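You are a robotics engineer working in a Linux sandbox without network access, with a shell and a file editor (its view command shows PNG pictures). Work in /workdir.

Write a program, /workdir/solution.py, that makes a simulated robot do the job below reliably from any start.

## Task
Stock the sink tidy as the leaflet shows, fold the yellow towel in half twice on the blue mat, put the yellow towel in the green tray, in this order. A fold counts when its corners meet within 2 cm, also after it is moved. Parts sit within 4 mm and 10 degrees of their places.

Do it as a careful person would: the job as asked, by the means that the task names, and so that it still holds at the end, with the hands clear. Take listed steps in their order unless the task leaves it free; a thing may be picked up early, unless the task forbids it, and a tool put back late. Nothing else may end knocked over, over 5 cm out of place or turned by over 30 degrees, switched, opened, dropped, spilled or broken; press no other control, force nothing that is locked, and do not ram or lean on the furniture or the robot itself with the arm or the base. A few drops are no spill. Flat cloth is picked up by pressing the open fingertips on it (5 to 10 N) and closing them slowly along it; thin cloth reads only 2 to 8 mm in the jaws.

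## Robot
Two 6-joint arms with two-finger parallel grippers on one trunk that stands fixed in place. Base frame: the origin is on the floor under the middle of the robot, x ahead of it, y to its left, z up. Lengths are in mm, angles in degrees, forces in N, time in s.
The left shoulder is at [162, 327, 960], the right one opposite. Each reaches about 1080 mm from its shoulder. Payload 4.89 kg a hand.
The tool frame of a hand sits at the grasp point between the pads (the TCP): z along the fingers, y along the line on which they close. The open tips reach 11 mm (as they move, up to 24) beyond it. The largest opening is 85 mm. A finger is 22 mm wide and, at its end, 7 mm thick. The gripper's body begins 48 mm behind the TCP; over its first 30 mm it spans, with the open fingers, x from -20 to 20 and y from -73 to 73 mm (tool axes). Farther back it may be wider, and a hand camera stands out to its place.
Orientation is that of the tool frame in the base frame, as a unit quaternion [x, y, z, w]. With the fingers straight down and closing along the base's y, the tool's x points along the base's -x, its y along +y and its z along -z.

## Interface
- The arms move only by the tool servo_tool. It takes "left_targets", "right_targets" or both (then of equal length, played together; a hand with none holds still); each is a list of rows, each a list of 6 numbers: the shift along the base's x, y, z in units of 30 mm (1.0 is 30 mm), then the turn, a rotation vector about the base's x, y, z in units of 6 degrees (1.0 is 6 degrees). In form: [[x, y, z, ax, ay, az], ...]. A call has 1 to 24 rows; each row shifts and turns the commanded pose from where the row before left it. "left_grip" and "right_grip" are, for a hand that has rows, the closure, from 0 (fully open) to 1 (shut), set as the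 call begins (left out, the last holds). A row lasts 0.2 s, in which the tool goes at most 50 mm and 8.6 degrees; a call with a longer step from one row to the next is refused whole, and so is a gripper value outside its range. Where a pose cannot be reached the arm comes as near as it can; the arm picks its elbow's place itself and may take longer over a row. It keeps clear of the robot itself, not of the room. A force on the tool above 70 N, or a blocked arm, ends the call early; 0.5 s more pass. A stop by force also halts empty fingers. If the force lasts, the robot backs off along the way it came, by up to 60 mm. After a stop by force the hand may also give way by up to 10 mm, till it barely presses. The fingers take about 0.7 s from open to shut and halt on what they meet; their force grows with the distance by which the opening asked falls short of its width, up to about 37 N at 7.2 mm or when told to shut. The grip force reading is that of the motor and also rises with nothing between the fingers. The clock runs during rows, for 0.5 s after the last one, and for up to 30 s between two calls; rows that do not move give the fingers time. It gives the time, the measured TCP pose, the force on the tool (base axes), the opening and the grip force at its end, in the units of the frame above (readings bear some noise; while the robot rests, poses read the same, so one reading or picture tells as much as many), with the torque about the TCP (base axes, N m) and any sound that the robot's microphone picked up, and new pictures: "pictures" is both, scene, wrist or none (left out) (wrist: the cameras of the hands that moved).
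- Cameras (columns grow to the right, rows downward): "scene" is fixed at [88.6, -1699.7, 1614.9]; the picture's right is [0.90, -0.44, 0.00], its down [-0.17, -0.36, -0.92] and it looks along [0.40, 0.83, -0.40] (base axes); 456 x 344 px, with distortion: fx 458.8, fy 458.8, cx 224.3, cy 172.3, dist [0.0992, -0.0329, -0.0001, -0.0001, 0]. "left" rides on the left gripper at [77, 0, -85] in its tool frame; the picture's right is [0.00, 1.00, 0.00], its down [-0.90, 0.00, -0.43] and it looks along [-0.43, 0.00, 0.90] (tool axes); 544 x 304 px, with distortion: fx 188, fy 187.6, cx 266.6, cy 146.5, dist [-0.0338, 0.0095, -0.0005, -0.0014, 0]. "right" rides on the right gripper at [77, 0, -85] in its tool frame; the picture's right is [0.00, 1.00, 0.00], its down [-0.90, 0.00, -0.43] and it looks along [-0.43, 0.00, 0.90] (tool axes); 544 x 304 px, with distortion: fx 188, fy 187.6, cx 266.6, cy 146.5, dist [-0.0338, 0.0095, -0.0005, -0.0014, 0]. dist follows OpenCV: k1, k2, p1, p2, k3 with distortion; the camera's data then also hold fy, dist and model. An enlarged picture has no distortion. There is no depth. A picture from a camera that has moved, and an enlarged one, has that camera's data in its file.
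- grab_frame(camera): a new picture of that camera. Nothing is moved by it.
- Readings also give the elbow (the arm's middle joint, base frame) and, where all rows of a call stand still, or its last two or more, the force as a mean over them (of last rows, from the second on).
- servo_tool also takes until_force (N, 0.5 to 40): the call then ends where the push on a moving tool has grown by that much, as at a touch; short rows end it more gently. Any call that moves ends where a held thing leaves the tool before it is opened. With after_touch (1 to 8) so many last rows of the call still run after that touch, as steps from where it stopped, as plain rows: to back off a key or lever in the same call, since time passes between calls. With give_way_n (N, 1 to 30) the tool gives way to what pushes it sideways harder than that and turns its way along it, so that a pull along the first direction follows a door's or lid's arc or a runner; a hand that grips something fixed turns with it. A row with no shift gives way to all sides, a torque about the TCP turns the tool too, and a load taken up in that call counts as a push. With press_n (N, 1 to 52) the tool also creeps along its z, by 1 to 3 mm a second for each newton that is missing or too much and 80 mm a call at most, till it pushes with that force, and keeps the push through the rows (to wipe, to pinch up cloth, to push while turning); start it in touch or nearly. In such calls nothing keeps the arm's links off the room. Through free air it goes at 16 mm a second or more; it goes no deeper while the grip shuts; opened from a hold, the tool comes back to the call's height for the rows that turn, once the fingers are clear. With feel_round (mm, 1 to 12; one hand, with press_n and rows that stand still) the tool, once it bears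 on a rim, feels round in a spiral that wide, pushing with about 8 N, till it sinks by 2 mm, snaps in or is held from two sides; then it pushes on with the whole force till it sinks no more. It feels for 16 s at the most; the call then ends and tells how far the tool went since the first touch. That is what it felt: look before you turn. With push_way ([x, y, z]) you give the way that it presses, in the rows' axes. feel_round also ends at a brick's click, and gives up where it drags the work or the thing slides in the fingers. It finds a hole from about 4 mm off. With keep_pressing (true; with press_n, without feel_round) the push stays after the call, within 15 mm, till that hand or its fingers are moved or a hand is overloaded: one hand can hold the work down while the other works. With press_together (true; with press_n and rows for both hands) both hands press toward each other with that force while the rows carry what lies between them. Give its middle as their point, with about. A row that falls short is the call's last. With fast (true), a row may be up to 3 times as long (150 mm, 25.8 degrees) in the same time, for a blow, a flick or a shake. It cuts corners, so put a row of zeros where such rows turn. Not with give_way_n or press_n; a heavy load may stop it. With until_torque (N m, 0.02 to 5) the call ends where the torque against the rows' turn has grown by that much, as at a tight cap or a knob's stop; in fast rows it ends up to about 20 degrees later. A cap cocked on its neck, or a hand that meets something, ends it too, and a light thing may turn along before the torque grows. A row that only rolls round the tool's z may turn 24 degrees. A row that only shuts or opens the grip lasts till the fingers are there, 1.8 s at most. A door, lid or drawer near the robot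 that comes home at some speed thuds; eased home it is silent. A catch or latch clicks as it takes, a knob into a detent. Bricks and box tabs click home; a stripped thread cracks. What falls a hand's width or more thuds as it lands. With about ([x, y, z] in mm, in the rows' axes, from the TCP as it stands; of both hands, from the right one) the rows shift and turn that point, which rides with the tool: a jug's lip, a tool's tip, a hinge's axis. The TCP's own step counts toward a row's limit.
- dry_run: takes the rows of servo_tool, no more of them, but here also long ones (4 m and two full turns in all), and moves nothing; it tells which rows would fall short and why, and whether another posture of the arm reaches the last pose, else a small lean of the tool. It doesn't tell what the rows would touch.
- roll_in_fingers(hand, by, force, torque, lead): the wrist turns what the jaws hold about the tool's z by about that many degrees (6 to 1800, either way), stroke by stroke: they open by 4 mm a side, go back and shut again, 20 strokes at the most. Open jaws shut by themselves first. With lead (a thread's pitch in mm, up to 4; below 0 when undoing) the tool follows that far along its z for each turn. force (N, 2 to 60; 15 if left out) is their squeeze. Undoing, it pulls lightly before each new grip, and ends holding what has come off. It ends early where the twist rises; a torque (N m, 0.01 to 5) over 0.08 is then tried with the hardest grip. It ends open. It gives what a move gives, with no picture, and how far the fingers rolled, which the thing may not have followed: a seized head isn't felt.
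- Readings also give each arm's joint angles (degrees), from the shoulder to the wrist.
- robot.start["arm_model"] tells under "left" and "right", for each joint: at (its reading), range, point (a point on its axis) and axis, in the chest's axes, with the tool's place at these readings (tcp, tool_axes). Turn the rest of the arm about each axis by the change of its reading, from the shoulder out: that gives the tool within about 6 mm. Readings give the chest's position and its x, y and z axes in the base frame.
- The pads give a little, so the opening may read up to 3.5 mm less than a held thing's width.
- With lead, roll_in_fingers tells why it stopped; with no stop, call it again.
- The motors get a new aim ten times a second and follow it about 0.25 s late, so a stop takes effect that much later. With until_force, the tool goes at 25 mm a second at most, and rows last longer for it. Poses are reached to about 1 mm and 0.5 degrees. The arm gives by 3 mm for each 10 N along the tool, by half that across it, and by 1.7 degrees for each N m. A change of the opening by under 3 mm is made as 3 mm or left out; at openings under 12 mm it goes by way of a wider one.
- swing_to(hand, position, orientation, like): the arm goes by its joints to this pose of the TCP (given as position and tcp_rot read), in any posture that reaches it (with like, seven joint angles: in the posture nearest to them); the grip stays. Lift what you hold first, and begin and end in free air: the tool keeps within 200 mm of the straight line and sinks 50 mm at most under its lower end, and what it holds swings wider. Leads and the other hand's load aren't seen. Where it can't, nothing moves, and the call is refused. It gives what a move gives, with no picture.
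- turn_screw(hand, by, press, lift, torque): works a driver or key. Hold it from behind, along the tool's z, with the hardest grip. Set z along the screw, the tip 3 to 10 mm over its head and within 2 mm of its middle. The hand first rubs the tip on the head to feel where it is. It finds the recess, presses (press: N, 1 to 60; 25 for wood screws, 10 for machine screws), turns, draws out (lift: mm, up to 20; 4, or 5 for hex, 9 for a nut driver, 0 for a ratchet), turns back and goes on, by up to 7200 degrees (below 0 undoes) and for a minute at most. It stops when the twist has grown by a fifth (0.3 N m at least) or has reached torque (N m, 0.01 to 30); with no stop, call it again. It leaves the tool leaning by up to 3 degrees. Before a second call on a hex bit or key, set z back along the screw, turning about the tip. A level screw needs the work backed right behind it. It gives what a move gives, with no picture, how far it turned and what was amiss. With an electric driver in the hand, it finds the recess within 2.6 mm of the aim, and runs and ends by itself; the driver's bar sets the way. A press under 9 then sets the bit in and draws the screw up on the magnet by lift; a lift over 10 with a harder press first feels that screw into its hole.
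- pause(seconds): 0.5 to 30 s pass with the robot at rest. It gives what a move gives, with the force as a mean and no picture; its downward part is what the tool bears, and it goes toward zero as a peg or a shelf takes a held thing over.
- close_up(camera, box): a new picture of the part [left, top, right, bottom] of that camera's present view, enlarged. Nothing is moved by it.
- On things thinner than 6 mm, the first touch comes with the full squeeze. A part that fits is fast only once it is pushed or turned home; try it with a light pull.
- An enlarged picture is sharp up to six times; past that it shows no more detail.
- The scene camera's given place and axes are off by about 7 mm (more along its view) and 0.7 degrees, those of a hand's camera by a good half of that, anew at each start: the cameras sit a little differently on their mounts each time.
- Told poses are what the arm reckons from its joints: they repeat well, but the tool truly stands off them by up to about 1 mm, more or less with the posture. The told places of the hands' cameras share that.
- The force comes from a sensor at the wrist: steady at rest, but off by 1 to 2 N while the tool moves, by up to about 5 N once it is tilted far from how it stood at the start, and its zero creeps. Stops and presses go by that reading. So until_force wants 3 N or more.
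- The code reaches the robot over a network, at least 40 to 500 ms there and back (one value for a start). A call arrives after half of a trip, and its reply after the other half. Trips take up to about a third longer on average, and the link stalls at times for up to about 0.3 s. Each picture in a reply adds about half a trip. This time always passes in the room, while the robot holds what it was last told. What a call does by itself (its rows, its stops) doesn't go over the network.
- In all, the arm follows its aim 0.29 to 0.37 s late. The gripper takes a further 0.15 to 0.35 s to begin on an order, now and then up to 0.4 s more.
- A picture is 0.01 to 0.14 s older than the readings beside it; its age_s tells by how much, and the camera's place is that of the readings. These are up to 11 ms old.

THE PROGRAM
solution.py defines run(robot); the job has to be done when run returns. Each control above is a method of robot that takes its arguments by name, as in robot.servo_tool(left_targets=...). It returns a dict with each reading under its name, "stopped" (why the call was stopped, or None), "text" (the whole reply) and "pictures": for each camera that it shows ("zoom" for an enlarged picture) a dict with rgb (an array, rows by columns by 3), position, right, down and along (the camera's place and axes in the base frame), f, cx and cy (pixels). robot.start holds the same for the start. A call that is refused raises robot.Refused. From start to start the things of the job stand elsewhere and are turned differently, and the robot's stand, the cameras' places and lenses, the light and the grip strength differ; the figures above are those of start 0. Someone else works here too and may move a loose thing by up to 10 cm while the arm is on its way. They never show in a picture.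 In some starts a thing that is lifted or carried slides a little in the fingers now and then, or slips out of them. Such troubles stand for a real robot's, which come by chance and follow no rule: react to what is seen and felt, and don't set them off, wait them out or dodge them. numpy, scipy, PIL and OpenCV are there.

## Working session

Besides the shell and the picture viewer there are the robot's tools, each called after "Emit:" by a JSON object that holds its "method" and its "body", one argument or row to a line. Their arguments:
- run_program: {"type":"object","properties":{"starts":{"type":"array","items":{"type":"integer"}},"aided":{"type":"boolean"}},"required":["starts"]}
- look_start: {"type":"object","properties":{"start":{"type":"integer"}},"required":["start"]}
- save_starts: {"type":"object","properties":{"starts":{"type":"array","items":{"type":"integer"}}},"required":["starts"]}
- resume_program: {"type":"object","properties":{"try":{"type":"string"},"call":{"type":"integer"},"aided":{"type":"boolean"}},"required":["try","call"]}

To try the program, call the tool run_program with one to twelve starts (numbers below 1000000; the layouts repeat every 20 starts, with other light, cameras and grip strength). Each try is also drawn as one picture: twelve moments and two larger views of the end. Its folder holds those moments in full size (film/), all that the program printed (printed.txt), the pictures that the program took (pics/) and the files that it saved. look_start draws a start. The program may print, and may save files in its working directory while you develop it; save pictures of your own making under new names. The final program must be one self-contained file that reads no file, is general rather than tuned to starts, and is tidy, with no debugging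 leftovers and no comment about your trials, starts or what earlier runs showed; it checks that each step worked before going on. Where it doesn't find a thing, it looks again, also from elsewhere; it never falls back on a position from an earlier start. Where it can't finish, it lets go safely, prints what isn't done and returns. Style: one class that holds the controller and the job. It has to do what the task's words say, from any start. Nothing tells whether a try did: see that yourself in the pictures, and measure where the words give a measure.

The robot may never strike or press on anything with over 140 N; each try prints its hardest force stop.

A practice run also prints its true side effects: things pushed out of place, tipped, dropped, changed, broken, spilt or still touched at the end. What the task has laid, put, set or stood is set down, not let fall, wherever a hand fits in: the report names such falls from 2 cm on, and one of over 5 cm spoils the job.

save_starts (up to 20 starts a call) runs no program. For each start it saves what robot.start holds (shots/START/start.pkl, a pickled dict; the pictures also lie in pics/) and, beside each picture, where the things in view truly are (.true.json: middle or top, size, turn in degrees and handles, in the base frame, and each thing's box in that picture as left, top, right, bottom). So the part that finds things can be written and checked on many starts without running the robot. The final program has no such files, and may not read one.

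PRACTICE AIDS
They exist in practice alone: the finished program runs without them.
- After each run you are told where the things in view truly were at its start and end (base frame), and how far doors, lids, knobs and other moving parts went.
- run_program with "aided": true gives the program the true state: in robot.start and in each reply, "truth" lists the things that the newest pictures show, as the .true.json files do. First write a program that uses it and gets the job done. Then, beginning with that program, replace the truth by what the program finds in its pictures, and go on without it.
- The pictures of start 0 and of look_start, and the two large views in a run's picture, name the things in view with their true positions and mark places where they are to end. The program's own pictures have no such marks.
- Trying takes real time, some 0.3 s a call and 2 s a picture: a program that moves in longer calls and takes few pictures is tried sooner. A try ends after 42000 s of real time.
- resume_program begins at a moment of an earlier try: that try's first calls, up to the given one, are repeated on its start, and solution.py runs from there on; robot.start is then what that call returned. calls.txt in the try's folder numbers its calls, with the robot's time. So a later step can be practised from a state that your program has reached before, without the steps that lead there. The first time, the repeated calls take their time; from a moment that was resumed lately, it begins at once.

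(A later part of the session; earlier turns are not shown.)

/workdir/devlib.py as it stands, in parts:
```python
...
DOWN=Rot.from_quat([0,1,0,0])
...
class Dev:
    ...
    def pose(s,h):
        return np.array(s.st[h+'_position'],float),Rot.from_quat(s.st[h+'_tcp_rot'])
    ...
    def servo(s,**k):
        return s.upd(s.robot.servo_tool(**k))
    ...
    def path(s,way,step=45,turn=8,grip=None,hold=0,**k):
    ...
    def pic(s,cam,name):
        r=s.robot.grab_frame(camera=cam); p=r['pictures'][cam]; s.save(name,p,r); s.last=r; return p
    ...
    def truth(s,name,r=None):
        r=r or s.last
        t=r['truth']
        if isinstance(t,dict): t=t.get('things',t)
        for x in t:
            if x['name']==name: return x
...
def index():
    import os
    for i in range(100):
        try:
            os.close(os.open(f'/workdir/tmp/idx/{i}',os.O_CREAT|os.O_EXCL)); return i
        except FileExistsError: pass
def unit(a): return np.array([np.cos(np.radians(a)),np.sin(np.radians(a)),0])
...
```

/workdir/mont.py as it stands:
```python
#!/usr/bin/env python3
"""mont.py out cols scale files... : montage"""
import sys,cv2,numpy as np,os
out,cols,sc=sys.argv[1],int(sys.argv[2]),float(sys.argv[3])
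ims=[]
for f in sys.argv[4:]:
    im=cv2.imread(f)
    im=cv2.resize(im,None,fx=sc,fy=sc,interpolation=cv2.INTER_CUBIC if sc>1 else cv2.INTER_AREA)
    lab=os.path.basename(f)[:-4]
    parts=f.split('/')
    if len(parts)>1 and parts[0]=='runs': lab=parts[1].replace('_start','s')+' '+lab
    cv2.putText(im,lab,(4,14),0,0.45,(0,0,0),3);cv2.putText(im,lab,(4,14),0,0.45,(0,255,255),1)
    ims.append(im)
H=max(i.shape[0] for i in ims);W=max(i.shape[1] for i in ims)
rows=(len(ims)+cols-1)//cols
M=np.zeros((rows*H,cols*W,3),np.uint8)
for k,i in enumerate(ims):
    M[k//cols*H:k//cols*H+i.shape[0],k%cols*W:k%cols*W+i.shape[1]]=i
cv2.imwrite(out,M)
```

Emit:
{"method": "run_program", "body": {
  "starts": [23,26,38,43,46,58,63,66,78,83,86,98],
  "aided": true
}}

```text
start 23: the program ran to its end; ended at 13 s after 8 calls; force stops 0; side effects: kit towel is still touched; picture: runs/007_start23/film.png
truly, at the start (base frame, mm): white sink tidy middle [442.0, -69.0, 762.0], turned 0.0 degrees; small dish soap bottle middle [350.0, 58.0, 808.0], turned 0.0 degrees; wooden palm brush middle [350.0, -20.0, 775.0], turned 180.0 degrees; black sink stopper middle [350.0, -94.0, 760.0], turned 180.0 degrees; blue scouring block middle [350.0, -156.0, 765.0], turned 0.0 degrees; pink soap bar middle [350.0, -211.0, 764.0], turned 0.0 degrees; yellow towel middle [728.0, -13.0, 760.0], its own corners [[655.0, -66.0, 743.0], [645.0, 98.0, 742.0], [733.0, 63.0, 767.0], [812.0, -109.0, 741.0]], 25% lying open; linen tray top [1021.0, 18.0, 744.0], turned 26.0 degrees; sink tidy leaflet middle [452.0, 335.0, 873.0], turned 8.0 degrees; small brown tray middle [392.0, -70.0, 746.0], turned 0.0 degrees
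truly, at the end (base frame, mm): white sink tidy middle [442.0, -69.0, 762.0], turned 0.0 degrees; small dish soap bottle middle [350.0, 58.0, 808.0], turned 0.0 degrees; wooden palm brush middle [350.0, -20.0, 775.0], turned 180.0 degrees; black sink stopper middle [350.0, -94.0, 760.0], turned 180.0 degrees; blue scouring block middle [350.0, -156.0, 765.0], turned 0.0 degrees; pink soap bar middle [350.0, -211.0, 764.0], turned 0.0 degrees; yellow towel middle [717.0, -6.0, 766.0], its own corners [[636.0, -43.0, 741.0], [653.0, 83.0, 846.0], [716.0, 44.0, 758.0], [812.0, -109.0, 741.0]], 28% lying open; blue mat top [715.0, 10.0, 740.0], turned 0.0 degrees; linen tray top [1021.0, 18.0, 744.0], turned 26.0 degrees; sink tidy leaflet middle [452.0, 335.0, 873.0], turned 8.0 degrees; small brown tray middle [392.0, -70.0, 746.0], turned 0.0 degrees; pizza box leaflet middle [920.0, 368.0, 873.0], turned 0.0 degrees; green tray middle [1021.0, 18.0, 754.0], turned 26.0 degrees
var 5 (90, 25, 0, 40, 6, 0, 0, 1) T 1880
pressed 1.0 764.1 closed gap 2.7 F [0.1, -0.3, 6.1] gf 7.5 z 765.4 dt 6.1
lifted gap 2.3 corner in tool [ 0.   7.2 31.6] T 2041

start 26: the program ran to its end; ended at 16 s after 8 calls; force stops 0; side effects: kit towel is still touched; picture: runs/007_start26/film.png
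truly, at the start (base frame, mm): white sink tidy middle [424.0, 12.0, 762.0], turned 9.0 degrees; small dish soap bottle middle [313.0, 124.0, 808.0], turned 9.0 degrees; wooden palm brush middle [325.0, 46.0, 775.0], turned -171.0 degrees; black sink stopper middle [337.0, -27.0, 760.0], turned -171.0 degrees; blue scouring block middle [347.0, -88.0, 765.0], turned 9.0 degrees; pink soap bar middle [355.0, -142.0, 764.0], turned 9.0 degrees; yellow towel middle [728.0, -13.0, 760.0], its own corners [[655.0, -66.0, 743.0], [645.0, 98.0, 742.0], [733.0, 63.0, 767.0], [812.0, -109.0, 741.0]], 25% lying open; blue mat top [715.0, 10.0, 740.0], turned 0.0 degrees; linen tray top [966.0, -46.0, 744.0], turned -3.0 degrees; sink tidy leaflet middle [457.0, 330.0, 873.0], turned -5.0 degrees; pizza box leaflet middle [920.0, 369.0, 873.0], turned 0.0 degrees
truly, at the end (base frame, mm): white sink tidy middle [424.0, 12.0, 762.0], turned 9.0 degrees; small dish soap bottle middle [313.0, 124.0, 808.0], turned 9.0 degrees; wooden palm brush middle [325.0, 46.0, 775.0], turned -171.0 degrees; black sink stopper middle [337.0, -27.0, 760.0], turned -171.0 degrees; blue scouring block middle [347.0, -88.0, 765.0], turned 9.0 degrees; pink soap bar middle [355.0, -142.0, 764.0], turned 9.0 degrees; yellow towel middle [718.0, -4.0, 765.0], its own corners [[623.0, -24.0, 741.0], [648.0, 88.0, 842.0], [722.0, 56.0, 768.0], [812.0, -109.0, 741.0]], 28% lying open; blue mat top [715.0, 10.0, 740.0], turned 0.0 degrees; linen tray top [966.0, -46.0, 744.0], turned -3.0 degrees; small brown tray middle [375.0, 4.0, 746.0], turned 9.0 degrees; sink tidy leaflet middle [457.0, 330.0, 873.0], turned -5.0 degrees; green tray middle [966.0, -46.0, 754.0], turned -3.0 degrees; pizza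 box leaflet middle [920.0, 369.0, 873.0], turned 0.0 degrees
var 8 (45, 26, 9, 40, 6, 0, 0, 1) T 1941
pressed 6.8 763.7 closed gap 4.4 F [0.1, -1.2, 6.2] gf 13.9 z 766.0 dt 6.8
lifted gap 2.3 corner in tool [ 4.9 15.2 36.1] T 2110

start 38: the program ran to its end; ended at 10 s after 8 calls; force stops 0; side effects: kit towel is still touched; picture: runs/007_start38/film.png
truly, at the start (base frame, mm): white sink tidy middle [431.0, -6.0, 762.0], turned 3.0 degrees; small dish soap bottle middle [332.0, 116.0, 808.0], turned 3.0 degrees; wooden palm brush middle [336.0, 38.0, 775.0], turned -177.0 degrees; black sink stopper middle [340.0, -36.0, 760.0], turned -177.0 degrees; blue scouring block middle [343.0, -97.0, 765.0], turned 3.0 degrees; pink soap bar middle [346.0, -152.0, 764.0], turned 3.0 degrees; yellow towel middle [728.0, -13.0, 760.0], its own corners [[655.0, -66.0, 743.0], [645.0, 98.0, 742.0], [733.0, 63.0, 767.0], [812.0, -109.0, 741.0]], 25% lying open; blue mat top [715.0, 10.0, 740.0], turned 0.0 degrees; linen tray top [1025.0, 1.0, 744.0], turned -13.0 degrees; sink tidy leaflet middle [453.0, 357.0, 873.0], turned -3.0 degrees; pizza box leaflet middle [920.0, 368.0, 873.0], turned 0.0 degrees
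truly, at the end (base frame, mm): white sink tidy middle [431.0, -6.0, 762.0], turned 3.0 degrees; small dish soap bottle middle [332.0, 116.0, 808.0], turned 3.0 degrees; wooden palm brush middle [336.0, 38.0, 775.0], turned -177.0 degrees; black sink stopper middle [340.0, -36.0, 760.0], turned -177.0 degrees; blue scouring block middle [343.0, -97.0, 765.0], turned 3.0 degrees; pink soap bar middle [346.0, -152.0, 764.0], turned 3.0 degrees; yellow towel middle [715.0, -6.0, 767.0], its own corners [[621.0, -43.0, 741.0], [647.0, 91.0, 846.0], [712.0, 42.0, 758.0], [812.0, -109.0, 741.0]], 29% lying open; blue mat top [715.0, 10.0, 740.0], turned 0.0 degrees; linen tray top [1025.0, 1.0, 744.0], turned -13.0 degrees; small brown tray middle [381.0, -9.0, 746.0], turned 3.0 degrees; sink tidy leaflet middle [453.0, 357.0, 873.0], turned -3.0 degrees; pizza box leaflet middle [920.0, 368.0, 873.0], turned 0.0 degrees; green tray middle [1025.0, 1.0, 754.0], turned -13.0 degrees
var 4 (90, 15, 0, 40, 6, 0, 0, 1) T 1880
pressed 6.9 763.1 closed gap 1.9 F [1.0, -1.2, 5.9] gf 26.6 z 765.0 dt 2.0
lifted gap 1.9 corner in tool [ 1.   6.4 31.5] T 1990

start 43: the program ran to its end; ended at 11 s after 8 calls; force stops 0; side effects: none; picture: runs/007_start43/film.png
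truly, at the start (base frame, mm): white sink tidy middle [442.0, -69.0, 762.0], turned 0.0 degrees; small dish soap bottle middle [350.0, 58.0, 808.0], turned 0.0 degrees; wooden palm brush middle [350.0, -20.0, 775.0], turned -180.0 degrees; black sink stopper middle [350.0, -94.0, 760.0], turned -180.0 degrees; blue scouring block middle [350.0, -156.0, 765.0], turned 0.0 degrees; pink soap bar middle [351.0, -211.0, 764.0], turned 0.0 degrees; yellow towel middle [728.0, -13.0, 760.0], its own corners [[655.0, -66.0, 743.0], [645.0, 98.0, 742.0], [733.0, 63.0, 767.0], [812.0, -109.0, 741.0]], 25% lying open; blue mat top [715.0, 10.0, 740.0], turned 0.0 degrees; linen tray top [1021.0, 19.0, 744.0], turned 26.0 degrees; sink tidy leaflet middle [452.0, 335.0, 873.0], turned 8.0 degrees; small brown tray middle [392.0, -70.0, 746.0], turned 0.0 degrees; pizza box leaflet middle [920.0, 369.0, 873.0], turned 0.0 degrees
truly, at the end (base frame, mm): white sink tidy middle [442.0, -69.0, 762.0], turned 0.0 degrees; small dish soap bottle middle [350.0, 58.0, 808.0], turned 0.0 degrees; wooden palm brush middle [350.0, -20.0, 775.0], turned -180.0 degrees; black sink stopper middle [350.0, -94.0, 760.0], turned -180.0 degrees; blue scouring block middle [350.0, -156.0, 765.0], turned 0.0 degrees; pink soap bar middle [351.0, -211.0, 764.0], turned 0.0 degrees; yellow towel middle [727.0, -12.0, 760.0], its own corners [[653.0, -63.0, 741.0], [648.0, 105.0, 741.0], [733.0, 63.0, 766.0], [812.0, -109.0, 741.0]], 26% lying open; blue mat top [715.0, 10.0, 740.0], turned 0.0 degrees; linen tray top [1021.0, 19.0, 744.0], turned 26.0 degrees; sink tidy leaflet middle [452.0, 335.0, 873.0], turned 8.0 degrees; small brown tray middle [392.0, -70.0, 746.0], turned 0.0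 degrees; pizza box leaflet middle [920.0, 369.0, 873.0], turned 0.0 degrees; green tray middle [1021.0, 19.0, 754.0], turned 26.0 degrees; brown pizza box left side middle [702.0, 99.0, 471.0], turned to 0.0 degrees (shut 90.0, open 0.0); brown pizza box left back ear middle [576.0, 99.0, 471.0], turned to 0.0 degrees (shut 90.0, open 0.0); brown pizza box left front ear middle [829.0, 99.0, 471.0], turned to 0.0 degrees (shut 90.0, open 0.0)
truly, parts that move: brown pizza box left side turns from 90 (shut) to 0 (open) degrees: 0 at the start, 0 to 0 on the way, 0 at the end; brown pizza box left back ear turns from 90 (shut) to 0 (open) degrees: 0 at the start, 0 to 0 on the way, 0 at the end; brown pizza box left front ear turns from 90 (shut) to 0 (open) degrees: 0 at the start, 0 to 0 on the way, 0 at the end; brown pizza box left lid wing turns from 90 (shut) to 0 (open) degrees: 0 at the start, 0 to 0 on the way, 0 at the end
var 1 (0, 25, 0, 34, 6, 0, 0, 1) T 1879
pressed 8.5 764.4 closed gap 0.0 F [0.4, -0.5, 5.7] gf 28.7 z 765.2 dt 3.1
lifted gap 0.0 corner in tool [ 28.9   7.1 135.5] T 1974

start 46: the program ran to its end; ended at 11 s after 8 calls; force stops 0; side effects: kit towel is still touched; picture: runs/007_start46/film.png
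truly, at the start (base frame, mm): white sink tidy middle [424.0, 12.0, 762.0], turned 9.0 degrees; small dish soap bottle middle [313.0, 123.0, 808.0], turned 9.0 degrees; wooden palm brush middle [325.0, 46.0, 775.0], turned -171.0 degrees; black sink stopper middle [337.0, -27.0, 760.0], turned -171.0 degrees; blue scouring block middle [347.0, -88.0, 765.0], turned 9.0 degrees; pink soap bar middle [355.0, -142.0, 764.0], turned 9.0 degrees; yellow towel middle [728.0, -13.0, 760.0], its own corners [[655.0, -66.0, 743.0], [645.0, 98.0, 742.0], [733.0, 63.0, 767.0], [812.0, -109.0, 741.0]], 25% lying open; blue mat top [715.0, 10.0, 740.0], turned 0.0 degrees; linen tray top [966.0, -46.0, 744.0], turned -3.0 degrees; sink tidy leaflet middle [457.0, 329.0, 873.0], turned -5.0 degrees; pizza box leaflet middle [920.0, 368.0, 873.0], turned 0.0 degrees
truly, at the end (base frame, mm): white sink tidy middle [424.0, 12.0, 762.0], turned 9.0 degrees; small dish soap bottle middle [313.0, 123.0, 808.0], turned 9.0 degrees; wooden palm brush middle [325.0, 46.0, 775.0], turned -171.0 degrees; black sink stopper middle [337.0, -27.0, 760.0], turned -171.0 degrees; blue scouring block middle [347.0, -88.0, 765.0], turned 9.0 degrees; pink soap bar middle [355.0, -142.0, 764.0], turned 9.0 degrees; yellow towel middle [715.0, -4.0, 766.0], its own corners [[622.0, -28.0, 741.0], [645.0, 96.0, 846.0], [713.0, 42.0, 757.0], [812.0, -109.0, 741.0]], 29% lying open; blue mat top [715.0, 10.0, 740.0], turned 0.0 degrees; linen tray top [966.0, -46.0, 744.0], turned -3.0 degrees; sink tidy leaflet middle [457.0, 329.0, 873.0], turned -5.0 degrees; small brown tray middle [375.0, 3.0, 746.0], turned 9.0 degrees; green tray middle [966.0, -46.0, 754.0], turned -3.0 degrees; pizza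 box leaflet middle [920.0, 368.0, 873.0], turned 0.0 degrees
var 6 (90, 10, 0, 50, 6, 0, 0, 1) T 1939
pressed 4.9 761.9 closed gap 1.9 F [0.1, -0.6, 6.0] gf 26.7 z 765.4 dt 2.5
lifted gap 1.9 corner in tool [ 0.3  7.2 31. ] T 2034

start 58: the program ran to its end; ended at 13 s after 8 calls; force stops 0; side effects: none; picture: runs/007_start58/film.png
truly, at the start (base frame, mm): white sink tidy middle [431.0, -6.0, 762.0], turned 3.0 degrees; small dish soap bottle middle [332.0, 116.0, 808.0], turned 3.0 degrees; wooden palm brush middle [336.0, 38.0, 775.0], turned -177.0 degrees; black sink stopper middle [340.0, -36.0, 760.0], turned -177.0 degrees; blue scouring block middle [343.0, -97.0, 765.0], turned 3.0 degrees; pink soap bar middle [346.0, -152.0, 764.0], turned 3.0 degrees; yellow towel middle [728.0, -13.0, 760.0], its own corners [[655.0, -66.0, 743.0], [645.0, 98.0, 742.0], [733.0, 63.0, 767.0], [812.0, -109.0, 741.0]], 25% lying open; blue mat top [715.0, 10.0, 740.0], turned 0.0 degrees; linen tray top [1025.0, 1.0, 744.0], turned -13.0 degrees; sink tidy leaflet middle [453.0, 357.0, 873.0], turned -3.0 degrees; pizza box leaflet middle [920.0, 368.0, 873.0], turned 0.0 degrees
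truly, at the end (base frame, mm): white sink tidy middle [431.0, -6.0, 762.0], turned 3.0 degrees; small dish soap bottle middle [332.0, 116.0, 808.0], turned 3.0 degrees; wooden palm brush middle [336.0, 38.0, 775.0], turned -177.0 degrees; black sink stopper middle [340.0, -36.0, 760.0], turned -177.0 degrees; blue scouring block middle [343.0, -97.0, 765.0], turned 3.0 degrees; pink soap bar middle [346.0, -152.0, 764.0], turned 3.0 degrees; yellow towel middle [727.0, -12.0, 760.0], its own corners [[652.0, -64.0, 741.0], [647.0, 105.0, 742.0], [733.0, 63.0, 767.0], [812.0, -109.0, 741.0]], 26% lying open; blue mat top [715.0, 10.0, 740.0], turned 0.0 degrees; linen tray top [1025.0, 1.0, 744.0], turned -13.0 degrees; small brown tray middle [381.0, -9.0, 746.0], turned 3.0 degrees; sink tidy leaflet middle [453.0, 357.0, 873.0], turned -3.0 degrees; pizza box leaflet middle [920.0, 368.0, 873.0], turned 0.0 degrees; green tray middle [1025.0, 1.0, 754.0], turned -13.0 degrees
var 0 (0, 18, 0, 34, 6, 0, 0, 1) T 1879
pressed 8.7 764.3 closed gap 0.0 F [0.1, 1.6, 6.2] gf 35.7 z 764.9 dt 3.6
lifted gap 0.0 corner in tool [ 22.6   6.1 135.3] T 1983

start 63: the program ran to its end; ended at 16 s after 8 calls; force stops 0; side effects: kit towel is still touched; picture: runs/007_start63/film.png
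truly, at the start (base frame, mm): white sink tidy middle [442.0, -69.0, 762.0], turned 0.0 degrees; small dish soap bottle middle [350.0, 58.0, 808.0], turned 0.0 degrees; wooden palm brush middle [350.0, -20.0, 775.0], turned 180.0 degrees; black sink stopper middle [350.0, -94.0, 760.0], turned 180.0 degrees; blue scouring block middle [350.0, -156.0, 765.0], turned 0.0 degrees; pink soap bar middle [350.0, -211.0, 764.0], turned 0.0 degrees; yellow towel middle [728.0, -13.0, 760.0], its own corners [[655.0, -66.0, 743.0], [645.0, 98.0, 742.0], [733.0, 63.0, 767.0], [812.0, -109.0, 741.0]], 25% lying open; blue mat top [715.0, 10.0, 740.0], turned 0.0 degrees; linen tray top [1021.0, 18.0, 744.0], turned 26.0 degrees; sink tidy leaflet middle [452.0, 335.0, 873.0], turned 8.0 degrees; small brown tray middle [392.0, -70.0, 746.0], turned 0.0 degrees
truly, at the end (base frame, mm): white sink tidy middle [442.0, -69.0, 762.0], turned 0.0 degrees; small dish soap bottle middle [350.0, 58.0, 808.0], turned 0.0 degrees; wooden palm brush middle [350.0, -20.0, 775.0], turned 180.0 degrees; black sink stopper middle [350.0, -94.0, 760.0], turned 180.0 degrees; blue scouring block middle [350.0, -156.0, 765.0], turned 0.0 degrees; pink soap bar middle [350.0, -211.0, 764.0], turned 0.0 degrees; yellow towel middle [722.0, -6.0, 766.0], its own corners [[628.0, -39.0, 741.0], [660.0, 96.0, 858.0], [725.0, 53.0, 764.0], [812.0, -109.0, 741.0]], 27% lying open; blue mat top [715.0, 10.0, 740.0], turned 0.0 degrees; linen tray top [1021.0, 18.0, 744.0], turned 26.0 degrees; sink tidy leaflet middle [452.0, 335.0, 873.0], turned 8.0 degrees; small brown tray middle [392.0, -70.0, 746.0], turned 0.0 degrees; pizza box leaflet middle [920.0, 368.0, 873.0], turned 0.0 degrees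; green tray middle [1021.0, 18.0, 754.0], turned 26.0 degrees
var 11 (0, 25, 0, 50, 6, 20, 0, 1) T 1942
pressed 6.7 763.2 closed gap 2.4 F [-1.5, 1.2, 6.8] gf 2.6 z 766.3 dt 6.5
lifted gap 0.8 corner in tool [13.3 12.3 15.3] T 2068

start 66: the program ran to its end; ended at 13 s after 8 calls; force stops 0; side effects: none; picture: runs/007_start66/film.png
truly, at the start (base frame, mm): white sink tidy middle [424.0, 12.0, 762.0], turned 9.0 degrees; small dish soap bottle middle [313.0, 123.0, 808.0], turned 9.0 degrees; wooden palm brush middle [325.0, 46.0, 775.0], turned -171.0 degrees; black sink stopper middle [337.0, -27.0, 760.0], turned -171.0 degrees; blue scouring block middle [347.0, -88.0, 765.0], turned 9.0 degrees; pink soap bar middle [355.0, -142.0, 764.0], turned 9.0 degrees; yellow towel middle [728.0, -13.0, 760.0], its own corners [[655.0, -66.0, 743.0], [645.0, 98.0, 742.0], [733.0, 63.0, 767.0], [812.0, -109.0, 741.0]], 25% lying open; blue mat top [715.0, 10.0, 740.0], turned 0.0 degrees; linen tray top [966.0, -46.0, 744.0], turned -3.0 degrees; sink tidy leaflet middle [457.0, 329.0, 873.0], turned -5.0 degrees; pizza box leaflet middle [920.0, 368.0, 873.0], turned 0.0 degrees; small brown tray middle [375.0, 3.0, 746.0], turned 9.0 degrees
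truly, at the end (base frame, mm): white sink tidy middle [424.0, 12.0, 762.0], turned 9.0 degrees; small dish soap bottle middle [313.0, 123.0, 808.0], turned 9.0 degrees; wooden palm brush middle [325.0, 46.0, 775.0], turned -171.0 degrees; black sink stopper middle [337.0, -27.0, 760.0], turned -171.0 degrees; blue scouring block middle [347.0, -88.0, 765.0], turned 9.0 degrees; pink soap bar middle [355.0, -142.0, 764.0], turned 9.0 degrees; yellow towel middle [727.0, -12.0, 760.0], its own corners [[655.0, -65.0, 741.0], [646.0, 104.0, 742.0], [733.0, 63.0, 767.0], [812.0, -109.0, 741.0]], 26% lying open; blue mat top [715.0, 10.0, 740.0], turned 0.0 degrees; linen tray top [966.0, -46.0, 744.0], turned -3.0 degrees; sink tidy leaflet middle [457.0, 329.0, 873.0], turned -5.0 degrees; small brown tray middle [375.0, 3.0, 746.0], turned 9.0 degrees; green tray middle [966.0, -46.0, 754.0], turned -3.0 degrees; pizza box leaflet middle [920.0, 368.0, 873.0], turned 0.0 degrees
var 3 (0, 18, 0, 34, 10, 0, 0, 1) T 1880
pressed 11.5 764.6 closed gap 0.0 F [0.1, -0.1, 10.0] gf 18.6 z 765.5 dt 3.5
lifted gap 0.0 corner in tool [ 21.4   5.  133.4] T 1993

start 78: the program ran to its end; ended at 9 s after 8 calls; force stops 0; side effects: kit towel is still touched; picture: runs/007_start78/film.png
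truly, at the start (base frame, mm): white sink tidy middle [431.0, -6.0, 762.0], turned 3.0 degrees; small dish soap bottle middle [332.0, 116.0, 808.0], turned 3.0 degrees; wooden palm brush middle [336.0, 38.0, 775.0], turned -177.0 degrees; black sink stopper middle [340.0, -35.0, 760.0], turned -177.0 degrees; blue scouring block middle [343.0, -97.0, 765.0], turned 3.0 degrees; pink soap bar middle [346.0, -152.0, 764.0], turned 3.0 degrees; yellow towel middle [728.0, -13.0, 760.0], its own corners [[655.0, -66.0, 743.0], [645.0, 98.0, 742.0], [733.0, 63.0, 767.0], [812.0, -109.0, 741.0]], 25% lying open; blue mat top [715.0, 10.0, 740.0], turned 0.0 degrees; linen tray top [1025.0, 1.0, 744.0], turned -13.0 degrees; pizza box leaflet middle [920.0, 369.0, 873.0], turned 0.0 degrees; sink tidy leaflet middle [453.0, 357.0, 873.0], turned -3.0 degrees; small brown tray middle [381.0, -9.0, 746.0], turned 3.0 degrees
truly, at the end (base frame, mm): white sink tidy middle [431.0, -6.0, 762.0], turned 3.0 degrees; small dish soap bottle middle [332.0, 116.0, 808.0], turned 3.0 degrees; wooden palm brush middle [336.0, 38.0, 775.0], turned -177.0 degrees; black sink stopper middle [340.0, -35.0, 760.0], turned -177.0 degrees; blue scouring block middle [343.0, -97.0, 765.0], turned 3.0 degrees; pink soap bar middle [346.0, -152.0, 764.0], turned 3.0 degrees; yellow towel middle [717.0, -5.0, 768.0], its own corners [[608.0, -49.0, 741.0], [641.0, 85.0, 852.0], [724.0, 40.0, 781.0], [813.0, -109.0, 741.0]], 28% lying open; blue mat top [715.0, 10.0, 740.0], turned 0.0 degrees; linen tray top [1025.0, 1.0, 744.0], turned -13.0 degrees; small brown tray middle [381.0, -9.0, 746.0], turned 3.0 degrees; sink tidy leaflet middle [453.0, 357.0, 873.0], turned -3.0 degrees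; pizza box leaflet middle [920.0, 369.0, 873.0], turned 0.0 degrees; green tray middle [1025.0, 1.0, 754.0], turned -13.0 degrees
var 7 (45, 19, 2, 40, 6, 0, 0, 1) T 1940
pressed 7.4 763.8 closed gap 1.9 F [0.9, -1.0, 6.0] gf 35.6 z 765.7 dt 1.8
lifted gap 1.9 corner in tool [11.4  0.5 24.7] T 2026

start 83: the program ran to its end; ended at 11 s after 8 calls; force stops 0; side effects: none; picture: runs/007_start83/film.png
truly, at the start (base frame, mm): white sink tidy middle [442.0, -69.0, 762.0], turned 0.0 degrees; small dish soap bottle middle [350.0, 58.0, 808.0], turned 0.0 degrees; wooden palm brush middle [350.0, -20.0, 775.0], turned 180.0 degrees; black sink stopper middle [350.0, -94.0, 760.0], turned 180.0 degrees; blue scouring block middle [350.0, -156.0, 765.0], turned 0.0 degrees; pink soap bar middle [350.0, -211.0, 764.0], turned 0.0 degrees; yellow towel middle [728.0, -13.0, 760.0], its own corners [[655.0, -66.0, 743.0], [645.0, 98.0, 742.0], [733.0, 63.0, 767.0], [812.0, -109.0, 741.0]], 25% lying open; blue mat top [715.0, 10.0, 740.0], turned 0.0 degrees; linen tray top [1021.0, 18.0, 744.0], turned 26.0 degrees; sink tidy leaflet middle [452.0, 335.0, 873.0], turned 8.0 degrees; small brown tray middle [392.0, -70.0, 746.0], turned 0.0 degrees
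truly, at the end (base frame, mm): white sink tidy middle [442.0, -69.0, 762.0], turned 0.0 degrees; small dish soap bottle middle [350.0, 58.0, 808.0], turned 0.0 degrees; wooden palm brush middle [350.0, -20.0, 775.0], turned 180.0 degrees; black sink stopper middle [350.0, -94.0, 760.0], turned 180.0 degrees; blue scouring block middle [350.0, -156.0, 765.0], turned 0.0 degrees; pink soap bar middle [350.0, -211.0, 764.0], turned 0.0 degrees; yellow towel middle [728.0, -12.0, 760.0], its own corners [[655.0, -66.0, 742.0], [654.0, 104.0, 742.0], [735.0, 63.0, 766.0], [812.0, -109.0, 741.0]], 25% lying open; blue mat top [715.0, 10.0, 740.0], turned 0.0 degrees; linen tray top [1021.0, 18.0, 744.0], turned 26.0 degrees; small brown tray middle [392.0, -70.0, 746.0], turned 0.0 degrees; sink tidy leaflet middle [452.0, 335.0, 873.0], turned 8.0 degrees; green tray middle [1021.0, 18.0, 754.0], turned 26.0 degrees; pizza box leaflet middle [920.0, 368.0, 873.0], turned 0.0 degrees
var 10 (0, 25, 0, 34, 6, 0, 15, 1) T 1942
pressed 5.7 769.4 closed gap 0.0 F [-0.8, -0.6, 2.5] gf 25.1 z 765.8 dt 2.2
lifted gap 0.0 corner in tool [ 25.8 -18.7 137.5] T 2023

start 86: the program ran to its end; ended at 11 s after 8 calls; force stops 0; side effects: kit towel is still touched; picture: runs/007_start86/film.png
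truly, at the start (base frame, mm): white sink tidy middle [424.0, 12.0, 762.0], turned 9.0 degrees; small dish soap bottle middle [313.0, 124.0, 808.0], turned 9.0 degrees; wooden palm brush middle [325.0, 46.0, 775.0], turned -171.0 degrees; black sink stopper middle [337.0, -27.0, 760.0], turned -171.0 degrees; blue scouring block middle [347.0, -88.0, 765.0], turned 9.0 degrees; pink soap bar middle [355.0, -142.0, 764.0], turned 9.0 degrees; yellow towel middle [728.0, -13.0, 760.0], its own corners [[655.0, -66.0, 743.0], [645.0, 98.0, 742.0], [733.0, 63.0, 767.0], [812.0, -109.0, 741.0]], 25% lying open; blue mat top [715.0, 10.0, 740.0], turned 0.0 degrees; linen tray top [966.0, -46.0, 744.0], turned -3.0 degrees; sink tidy leaflet middle [457.0, 330.0, 873.0], turned -5.0 degrees; pizza box leaflet middle [920.0, 369.0, 873.0], turned 0.0 degrees; small brown tray middle [375.0, 4.0, 746.0], turned 9.0 degrees
truly, at the end (base frame, mm): white sink tidy middle [424.0, 12.0, 762.0], turned 9.0 degrees; small dish soap bottle middle [313.0, 124.0, 808.0], turned 9.0 degrees; wooden palm brush middle [325.0, 46.0, 775.0], turned -171.0 degrees; black sink stopper middle [337.0, -27.0, 760.0], turned -171.0 degrees; blue scouring block middle [347.0, -88.0, 765.0], turned 9.0 degrees; pink soap bar middle [355.0, -142.0, 764.0], turned 9.0 degrees; yellow towel middle [721.0, -7.0, 768.0], its own corners [[628.0, -33.0, 741.0], [643.0, 95.0, 842.0], [737.0, 55.0, 781.0], [812.0, -109.0, 741.0]], 26% lying open; blue mat top [715.0, 10.0, 740.0], turned 0.0 degrees; linen tray top [966.0, -46.0, 744.0], turned -3.0 degrees; small brown tray middle [375.0, 4.0, 746.0], turned 9.0 degrees; sink tidy leaflet middle [457.0, 330.0, 873.0], turned -5.0 degrees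; green tray middle [966.0, -46.0, 754.0], turned -3.0 degrees; pizza box leaflet middle [920.0, 369.0, 873.0], turned 0.0 degrees
var 2 (0, 25, 0, 50, 6, 0, 0, 1) T 1880
pressed 7.1 762.2 closed gap 1.6 F [0.4, -0.6, 4.6] gf 34.5 z 765.8 dt 3.0
lifted gap 1.2 corner in tool [23.1 -2.5 36.2] T 2009

start 98: the program ran to its end; ended at 22 s after 11 calls; force stops 0; side effects: none; picture: runs/007_start98/film.png
truly, at the start (base frame, mm): white sink tidy middle [431.0, -6.0, 762.0], turned 3.0 degrees; small dish soap bottle middle [332.0, 116.0, 808.0], turned 3.0 degrees; wooden palm brush middle [336.0, 38.0, 775.0], turned -177.0 degrees; black sink stopper middle [340.0, -36.0, 760.0], turned -177.0 degrees; blue scouring block middle [343.0, -97.0, 765.0], turned 3.0 degrees; pink soap bar middle [346.0, -152.0, 764.0], turned 3.0 degrees; yellow towel middle [728.0, -13.0, 760.0], its own corners [[655.0, -66.0, 743.0], [645.0, 98.0, 742.0], [733.0, 63.0, 767.0], [812.0, -109.0, 741.0]], 25% lying open; blue mat top [715.0, 10.0, 740.0], turned 0.0 degrees; linen tray top [1025.0, 1.0, 744.0], turned -13.0 degrees; sink tidy leaflet middle [453.0, 357.0, 873.0], turned -3.0 degrees; small brown tray middle [381.0, -9.0, 746.0], turned 3.0 degrees; pizza box leaflet middle [920.0, 368.0, 873.0], turned 0.0 degrees
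truly, at the end (base frame, mm): white sink tidy middle [431.0, -6.0, 762.0], turned 3.0 degrees; small dish soap bottle middle [332.0, 116.0, 808.0], turned 3.0 degrees; wooden palm brush middle [336.0, 38.0, 775.0], turned -177.0 degrees; black sink stopper middle [340.0, -36.0, 760.0], turned -177.0 degrees; blue scouring block middle [343.0, -97.0, 765.0], turned 3.0 degrees; pink soap bar middle [346.0, -152.0, 764.0], turned 3.0 degrees; yellow towel middle [727.0, -12.0, 760.0], its own corners [[653.0, -64.0, 741.0], [648.0, 104.0, 742.0], [733.0, 63.0, 767.0], [812.0, -109.0, 741.0]], 26% lying open; blue mat top [715.0, 10.0, 740.0], turned 0.0 degrees; linen tray top [1025.0, 1.0, 744.0], turned -13.0 degrees; small brown tray middle [381.0, -9.0, 746.0], turned 3.0 degrees; sink tidy leaflet middle [453.0, 357.0, 873.0], turned -3.0 degrees; pizza box leaflet middle [920.0, 368.0, 873.0], turned 0.0 degrees; green tray middle [1025.0, 1.0, 754.0], turned -13.0 degrees
var 9 (0, 18, 0, 34, 6, 0, 0, 4) T 1941
pressed 7.1 765.5 closed gap 0.0 F [-1.4, 0.8, 6.4] gf 11.7 z 766.2 dt 12.4
lifted gap 0.0 corner in tool [ 21.2   5.6 135.2] T 2130
```

```bash
cd /workdir
./mont.py tmp/m.png 4 0.9 $(for s in 38 23 46 78 26 86; do for n in a b; do echo runs/007_start$s/$n.png; done; done); cat runs/007_start23/calls.txt runs/007_start38/calls.txt
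```

```text
1 2.3 s servo_tool
2 3.5 s servo_tool
3 5.0 s servo_tool
4 5.2 s grab_frame
5 11.1 s servo_tool
6 12.6 s servo_tool
7 12.7 s grab_frame
8 12.9 s grab_frame
1 2.7 s servo_tool
2 4.0 s servo_tool
3 5.5 s servo_tool
4 5.7 s grab_frame
5 7.5 s servo_tool
6 9.8 s servo_tool
7 10.1 s grab_frame
8 10.3 s grab_frame
```

View /workdir/tmp/m.png

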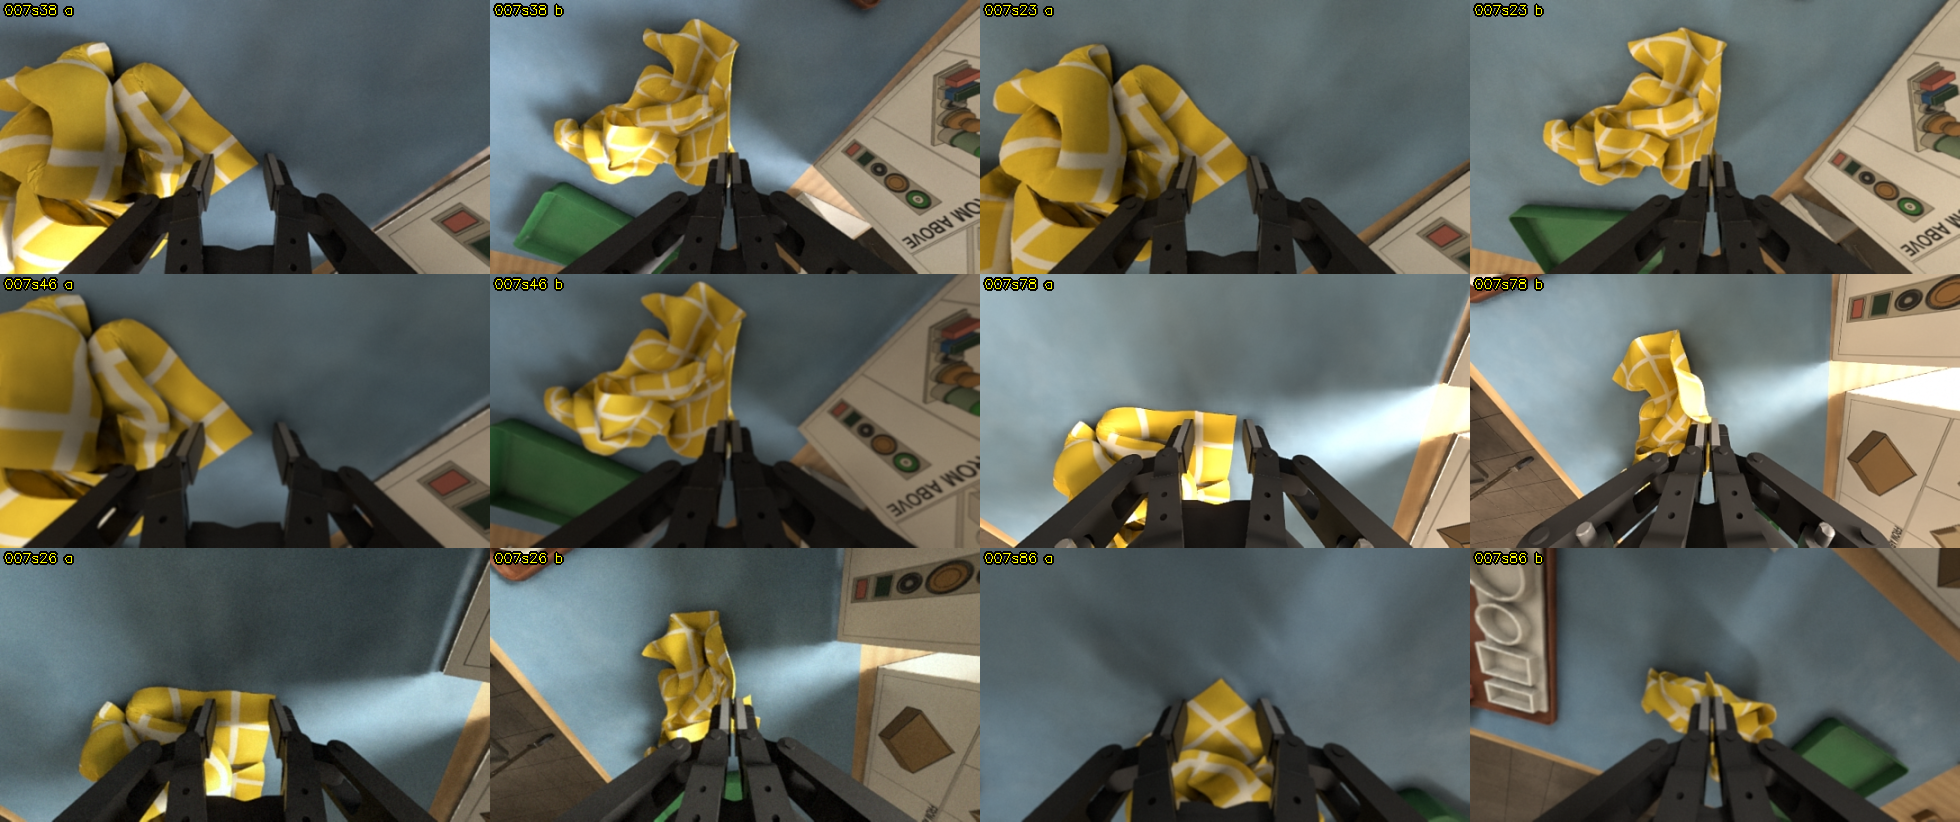

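```bash
cd /workdir; cat > dev2.py <<'EOF'
from devlib import *
MAT=740.
def rotation(q): return Rot.from_rotvec([q[5],-q[4],0],degrees=True)*Rot.from_euler('z',q[3],degrees=True)*DOWN
def P(x,y,z,yaw=0,lx=0,ly=0): return np.array([x,y,z,yaw,lx,ly],float)
def tip(x,y,z,yaw=0,lx=0,ly=0):
    q=P(x,y,z,yaw,lx,ly); q[:3]-=rotation(q).apply([0,0,24]); return q
class D2(Dev):
    def q(s,h):
        p,R=s.pose(h); z=R.apply([0,0,1]); a=np.degrees(np.arccos(np.clip(-z[2],-1,1))); l=z[:2]/max(1e-9,np.hypot(*z[:2]))*a
        Y=Rot.from_rotvec([l[1],-l[0],0],degrees=True).inv()*R*DOWN.inv(); yaw=Y.as_euler('zyx',degrees=True)[0]
        J=s.st[h+'_joint angles']; ref=(J[0]-J[6])*(1 if h=='right' else -1)
        yaw=ref+(yaw-ref+180)%360-180
        return np.r_[p,yaw,l]
    def mv(s,way,step=45,turn=8,**k):
        hs=list(way); W={h:[] for h in hs}; cur={h:s.q(h) for h in hs}
        for i in range(len(way[hs[0]])):
            n=max(1,int(np.ceil(max(max(np.linalg.norm(way[h][i][:3]-cur[h][:3])/step,np.linalg.norm(way[h][i][3:]-cur[h][3:])/(turn*.97)) for h in hs))))
            for h in hs:
                for j in range(1,n+1):
                    q=cur[h]+(way[h][i]-cur[h])*j/n; W[h].append((q[:3],rotation(q)))
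                cur[h]=way[h][i]
        r=s.path(W,step=50,turn=8.55,**k)
        for h in hs:
            e=np.linalg.norm(s.pose(h)[0]-cur[h][:3])
            if e>6 and not r['stopped']: print('  SHORT',h,round(e),s.st[h+'_joint angles'])
        return r
    def corners(s,name=None):
        s.pic('scene',name or 'sc'); t=s.truth('yellow towel'); s.open=t['lies_open']; return np.array(t['own_corners'])
    def pinch(s,tg,op=40,force=6,shift=None,name=None):
        "tg: hand->(x,y,yaw,lx,ly)"
        gr=1-op/85
        s.mv({h:[tip(*v[:2],830,*v[2:]),tip(*v[:2],765,*v[2:])] for h,v in tg.items()},grip=gr,hold=1)
        s.mv({h:[tip(*v[:2],743,*v[2:])] for h,v in tg.items()},step=10)
        s.servo(**{h+'_targets':Z*3 for h in tg},press_n=force)
        if name:
            for h in tg: s.pic(h,name+'_'+h[0])
        a={h+'_grip':1 for h in tg}
        for h in tg: a[h+'_targets']=Z*2 if shift is None else [list(np.r_[shift[h][:2]/30/5,0,0,0,0])]*5
        r=s.servo(**a,press_n=force)
        for k in range(3):
            if min(r[h+'_grasp_force'] for h in tg)>15: break
            r=s.servo(**{h+'_targets':Z*2 for h in tg})
        print('  pinch',{h:(r[h+'_finger_gap'],r[h+'_grasp_force']) for h in tg},'t',r['t'])
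        return min(r[h+'_finger_gap'] for h in tg)>0.3
    def release(s,hs,op=30,up=70):
        s.servo(**{h+'_targets':Z*1 for h in hs},**{h+'_grip':1-op/85 for h in hs})
        s.mv({h:[s.q(h)+P(0,0,20),s.q(h)+P(0,0,up)] for h in hs},step=20)
def ang(v): return np.degrees(np.arctan2(v[1],v[0]))
def nrm(v): return v/np.linalg.norm(v)
EOF
rm -rf tmp/idx/*; cat > solution.py <<'EOF'
import sys; sys.path.insert(0,'/workdir')
from dev2 import *
LR=['left','right']
def run(robot):
    d=D2(robot); var=index(); print('var',var)
    def top(name,x=620,y=0):
        d.mv({'left':[P(480,330,1020,-30)],'right':[P(x+75,y,900,0,-22,0)]})
        d.pic('right',name)
        d.mv({'right':[P(x,y-100,900,0)]})
    g=np.array([645,98,0])+19*unit(-60)-2*unit(30)
    d.pinch({'left':(g[0],g[1],-15,0,0),'right':(655,-55,90,0,15)},op=36)
    d.mv({'left':[tip(650,85,840,-30),tip(540,110,1170,-90)],'right':[tip(655,-55,840,90,0,15),tip(540,-110,1170,90)]},step=35,hold=3)
    print('hang',d.corners('hang1').tolist())
    def lay(pts,w=110,step=25,**k):
        d.mv({'left':[tip(x,w,MAT+h,-90,l) for x,h,l in pts],'right':[tip(x,-w,MAT+h,90,l) for x,h,l in pts]},step=step,**k)
    lay([(540,390,0),(650,320,0),(790,150,0),(700,30,0)])
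    d.release(LR)
    top('laid'); c=d.corners(); print('laid',c.tolist(),d.open)
    # regrasp tail corners: c[2] left, c[3] right
    a,b=c[2],c[3]; e=nrm((a-b)*[1,1,0]); n=np.array([e[1],-e[0],0])
    ins,along=[(13,14),(13,10),(10,16)][var%3]
    ga=a-e*ins+n*along; gb=b+e*ins+n*along
    if not d.pinch({'left':(ga[0],ga[1],ang(-e),0,0),'right':(gb[0],gb[1],ang(e),0,0)},name='p2'): return
    w=125-ins
    d.mv({'left':[tip(ga[0]+30,w,820,-90),tip(600,w,1000,-90),tip(540,w,1170,-90)],'right':[tip(gb[0]+30,-w,820,90),tip(600,-w,1000,90),tip(540,-w,1170,90)]},step=35,hold=3)
    print('hang2',d.corners('hang2').tolist())
    lay([(540,400,0),(650,330,0),(760,190,0)],w)
    c=d.corners('half'); print('half',c.tolist())
    d.pic('left','half_l'); d.pic('right','half_r')
    a,b=c[1],c[0]; e=nrm((a-b)*[1,1,0]); n=np.array([e[1],-e[0],0])
    roll=[0,30][var//3%2]; back=8; H=[6,14][var//6%2]
    def f1(dx,h,l): return {'left':tip(*(a-e*ins+n*dx)[:2],MAT+h,ang(-e),*(n[:2]*l)),'right':tip(*(b+e*ins+n*dx)[:2],MAT+h,ang(e),*(n[:2]*l))}
    pts=[f1(195,185,0),f1(110,115,roll/2),f1(back+15,35,roll),f1(back,H,roll)]
    d.mv({h:[p[h] for p in pts] for h in LR},step=20)
    c=d.corners('down'); print('down',c.tolist())
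    d.pic('left','down_l')
    d.release(LR)
    top('fold1'); c=d.corners(); print('fold1 roll',roll,'H',H,c.tolist(),'err',c[2]-c[1],c[3]-c[0],d.open,'t',d.st['t'])
EOF
```

```text
(no output)
```

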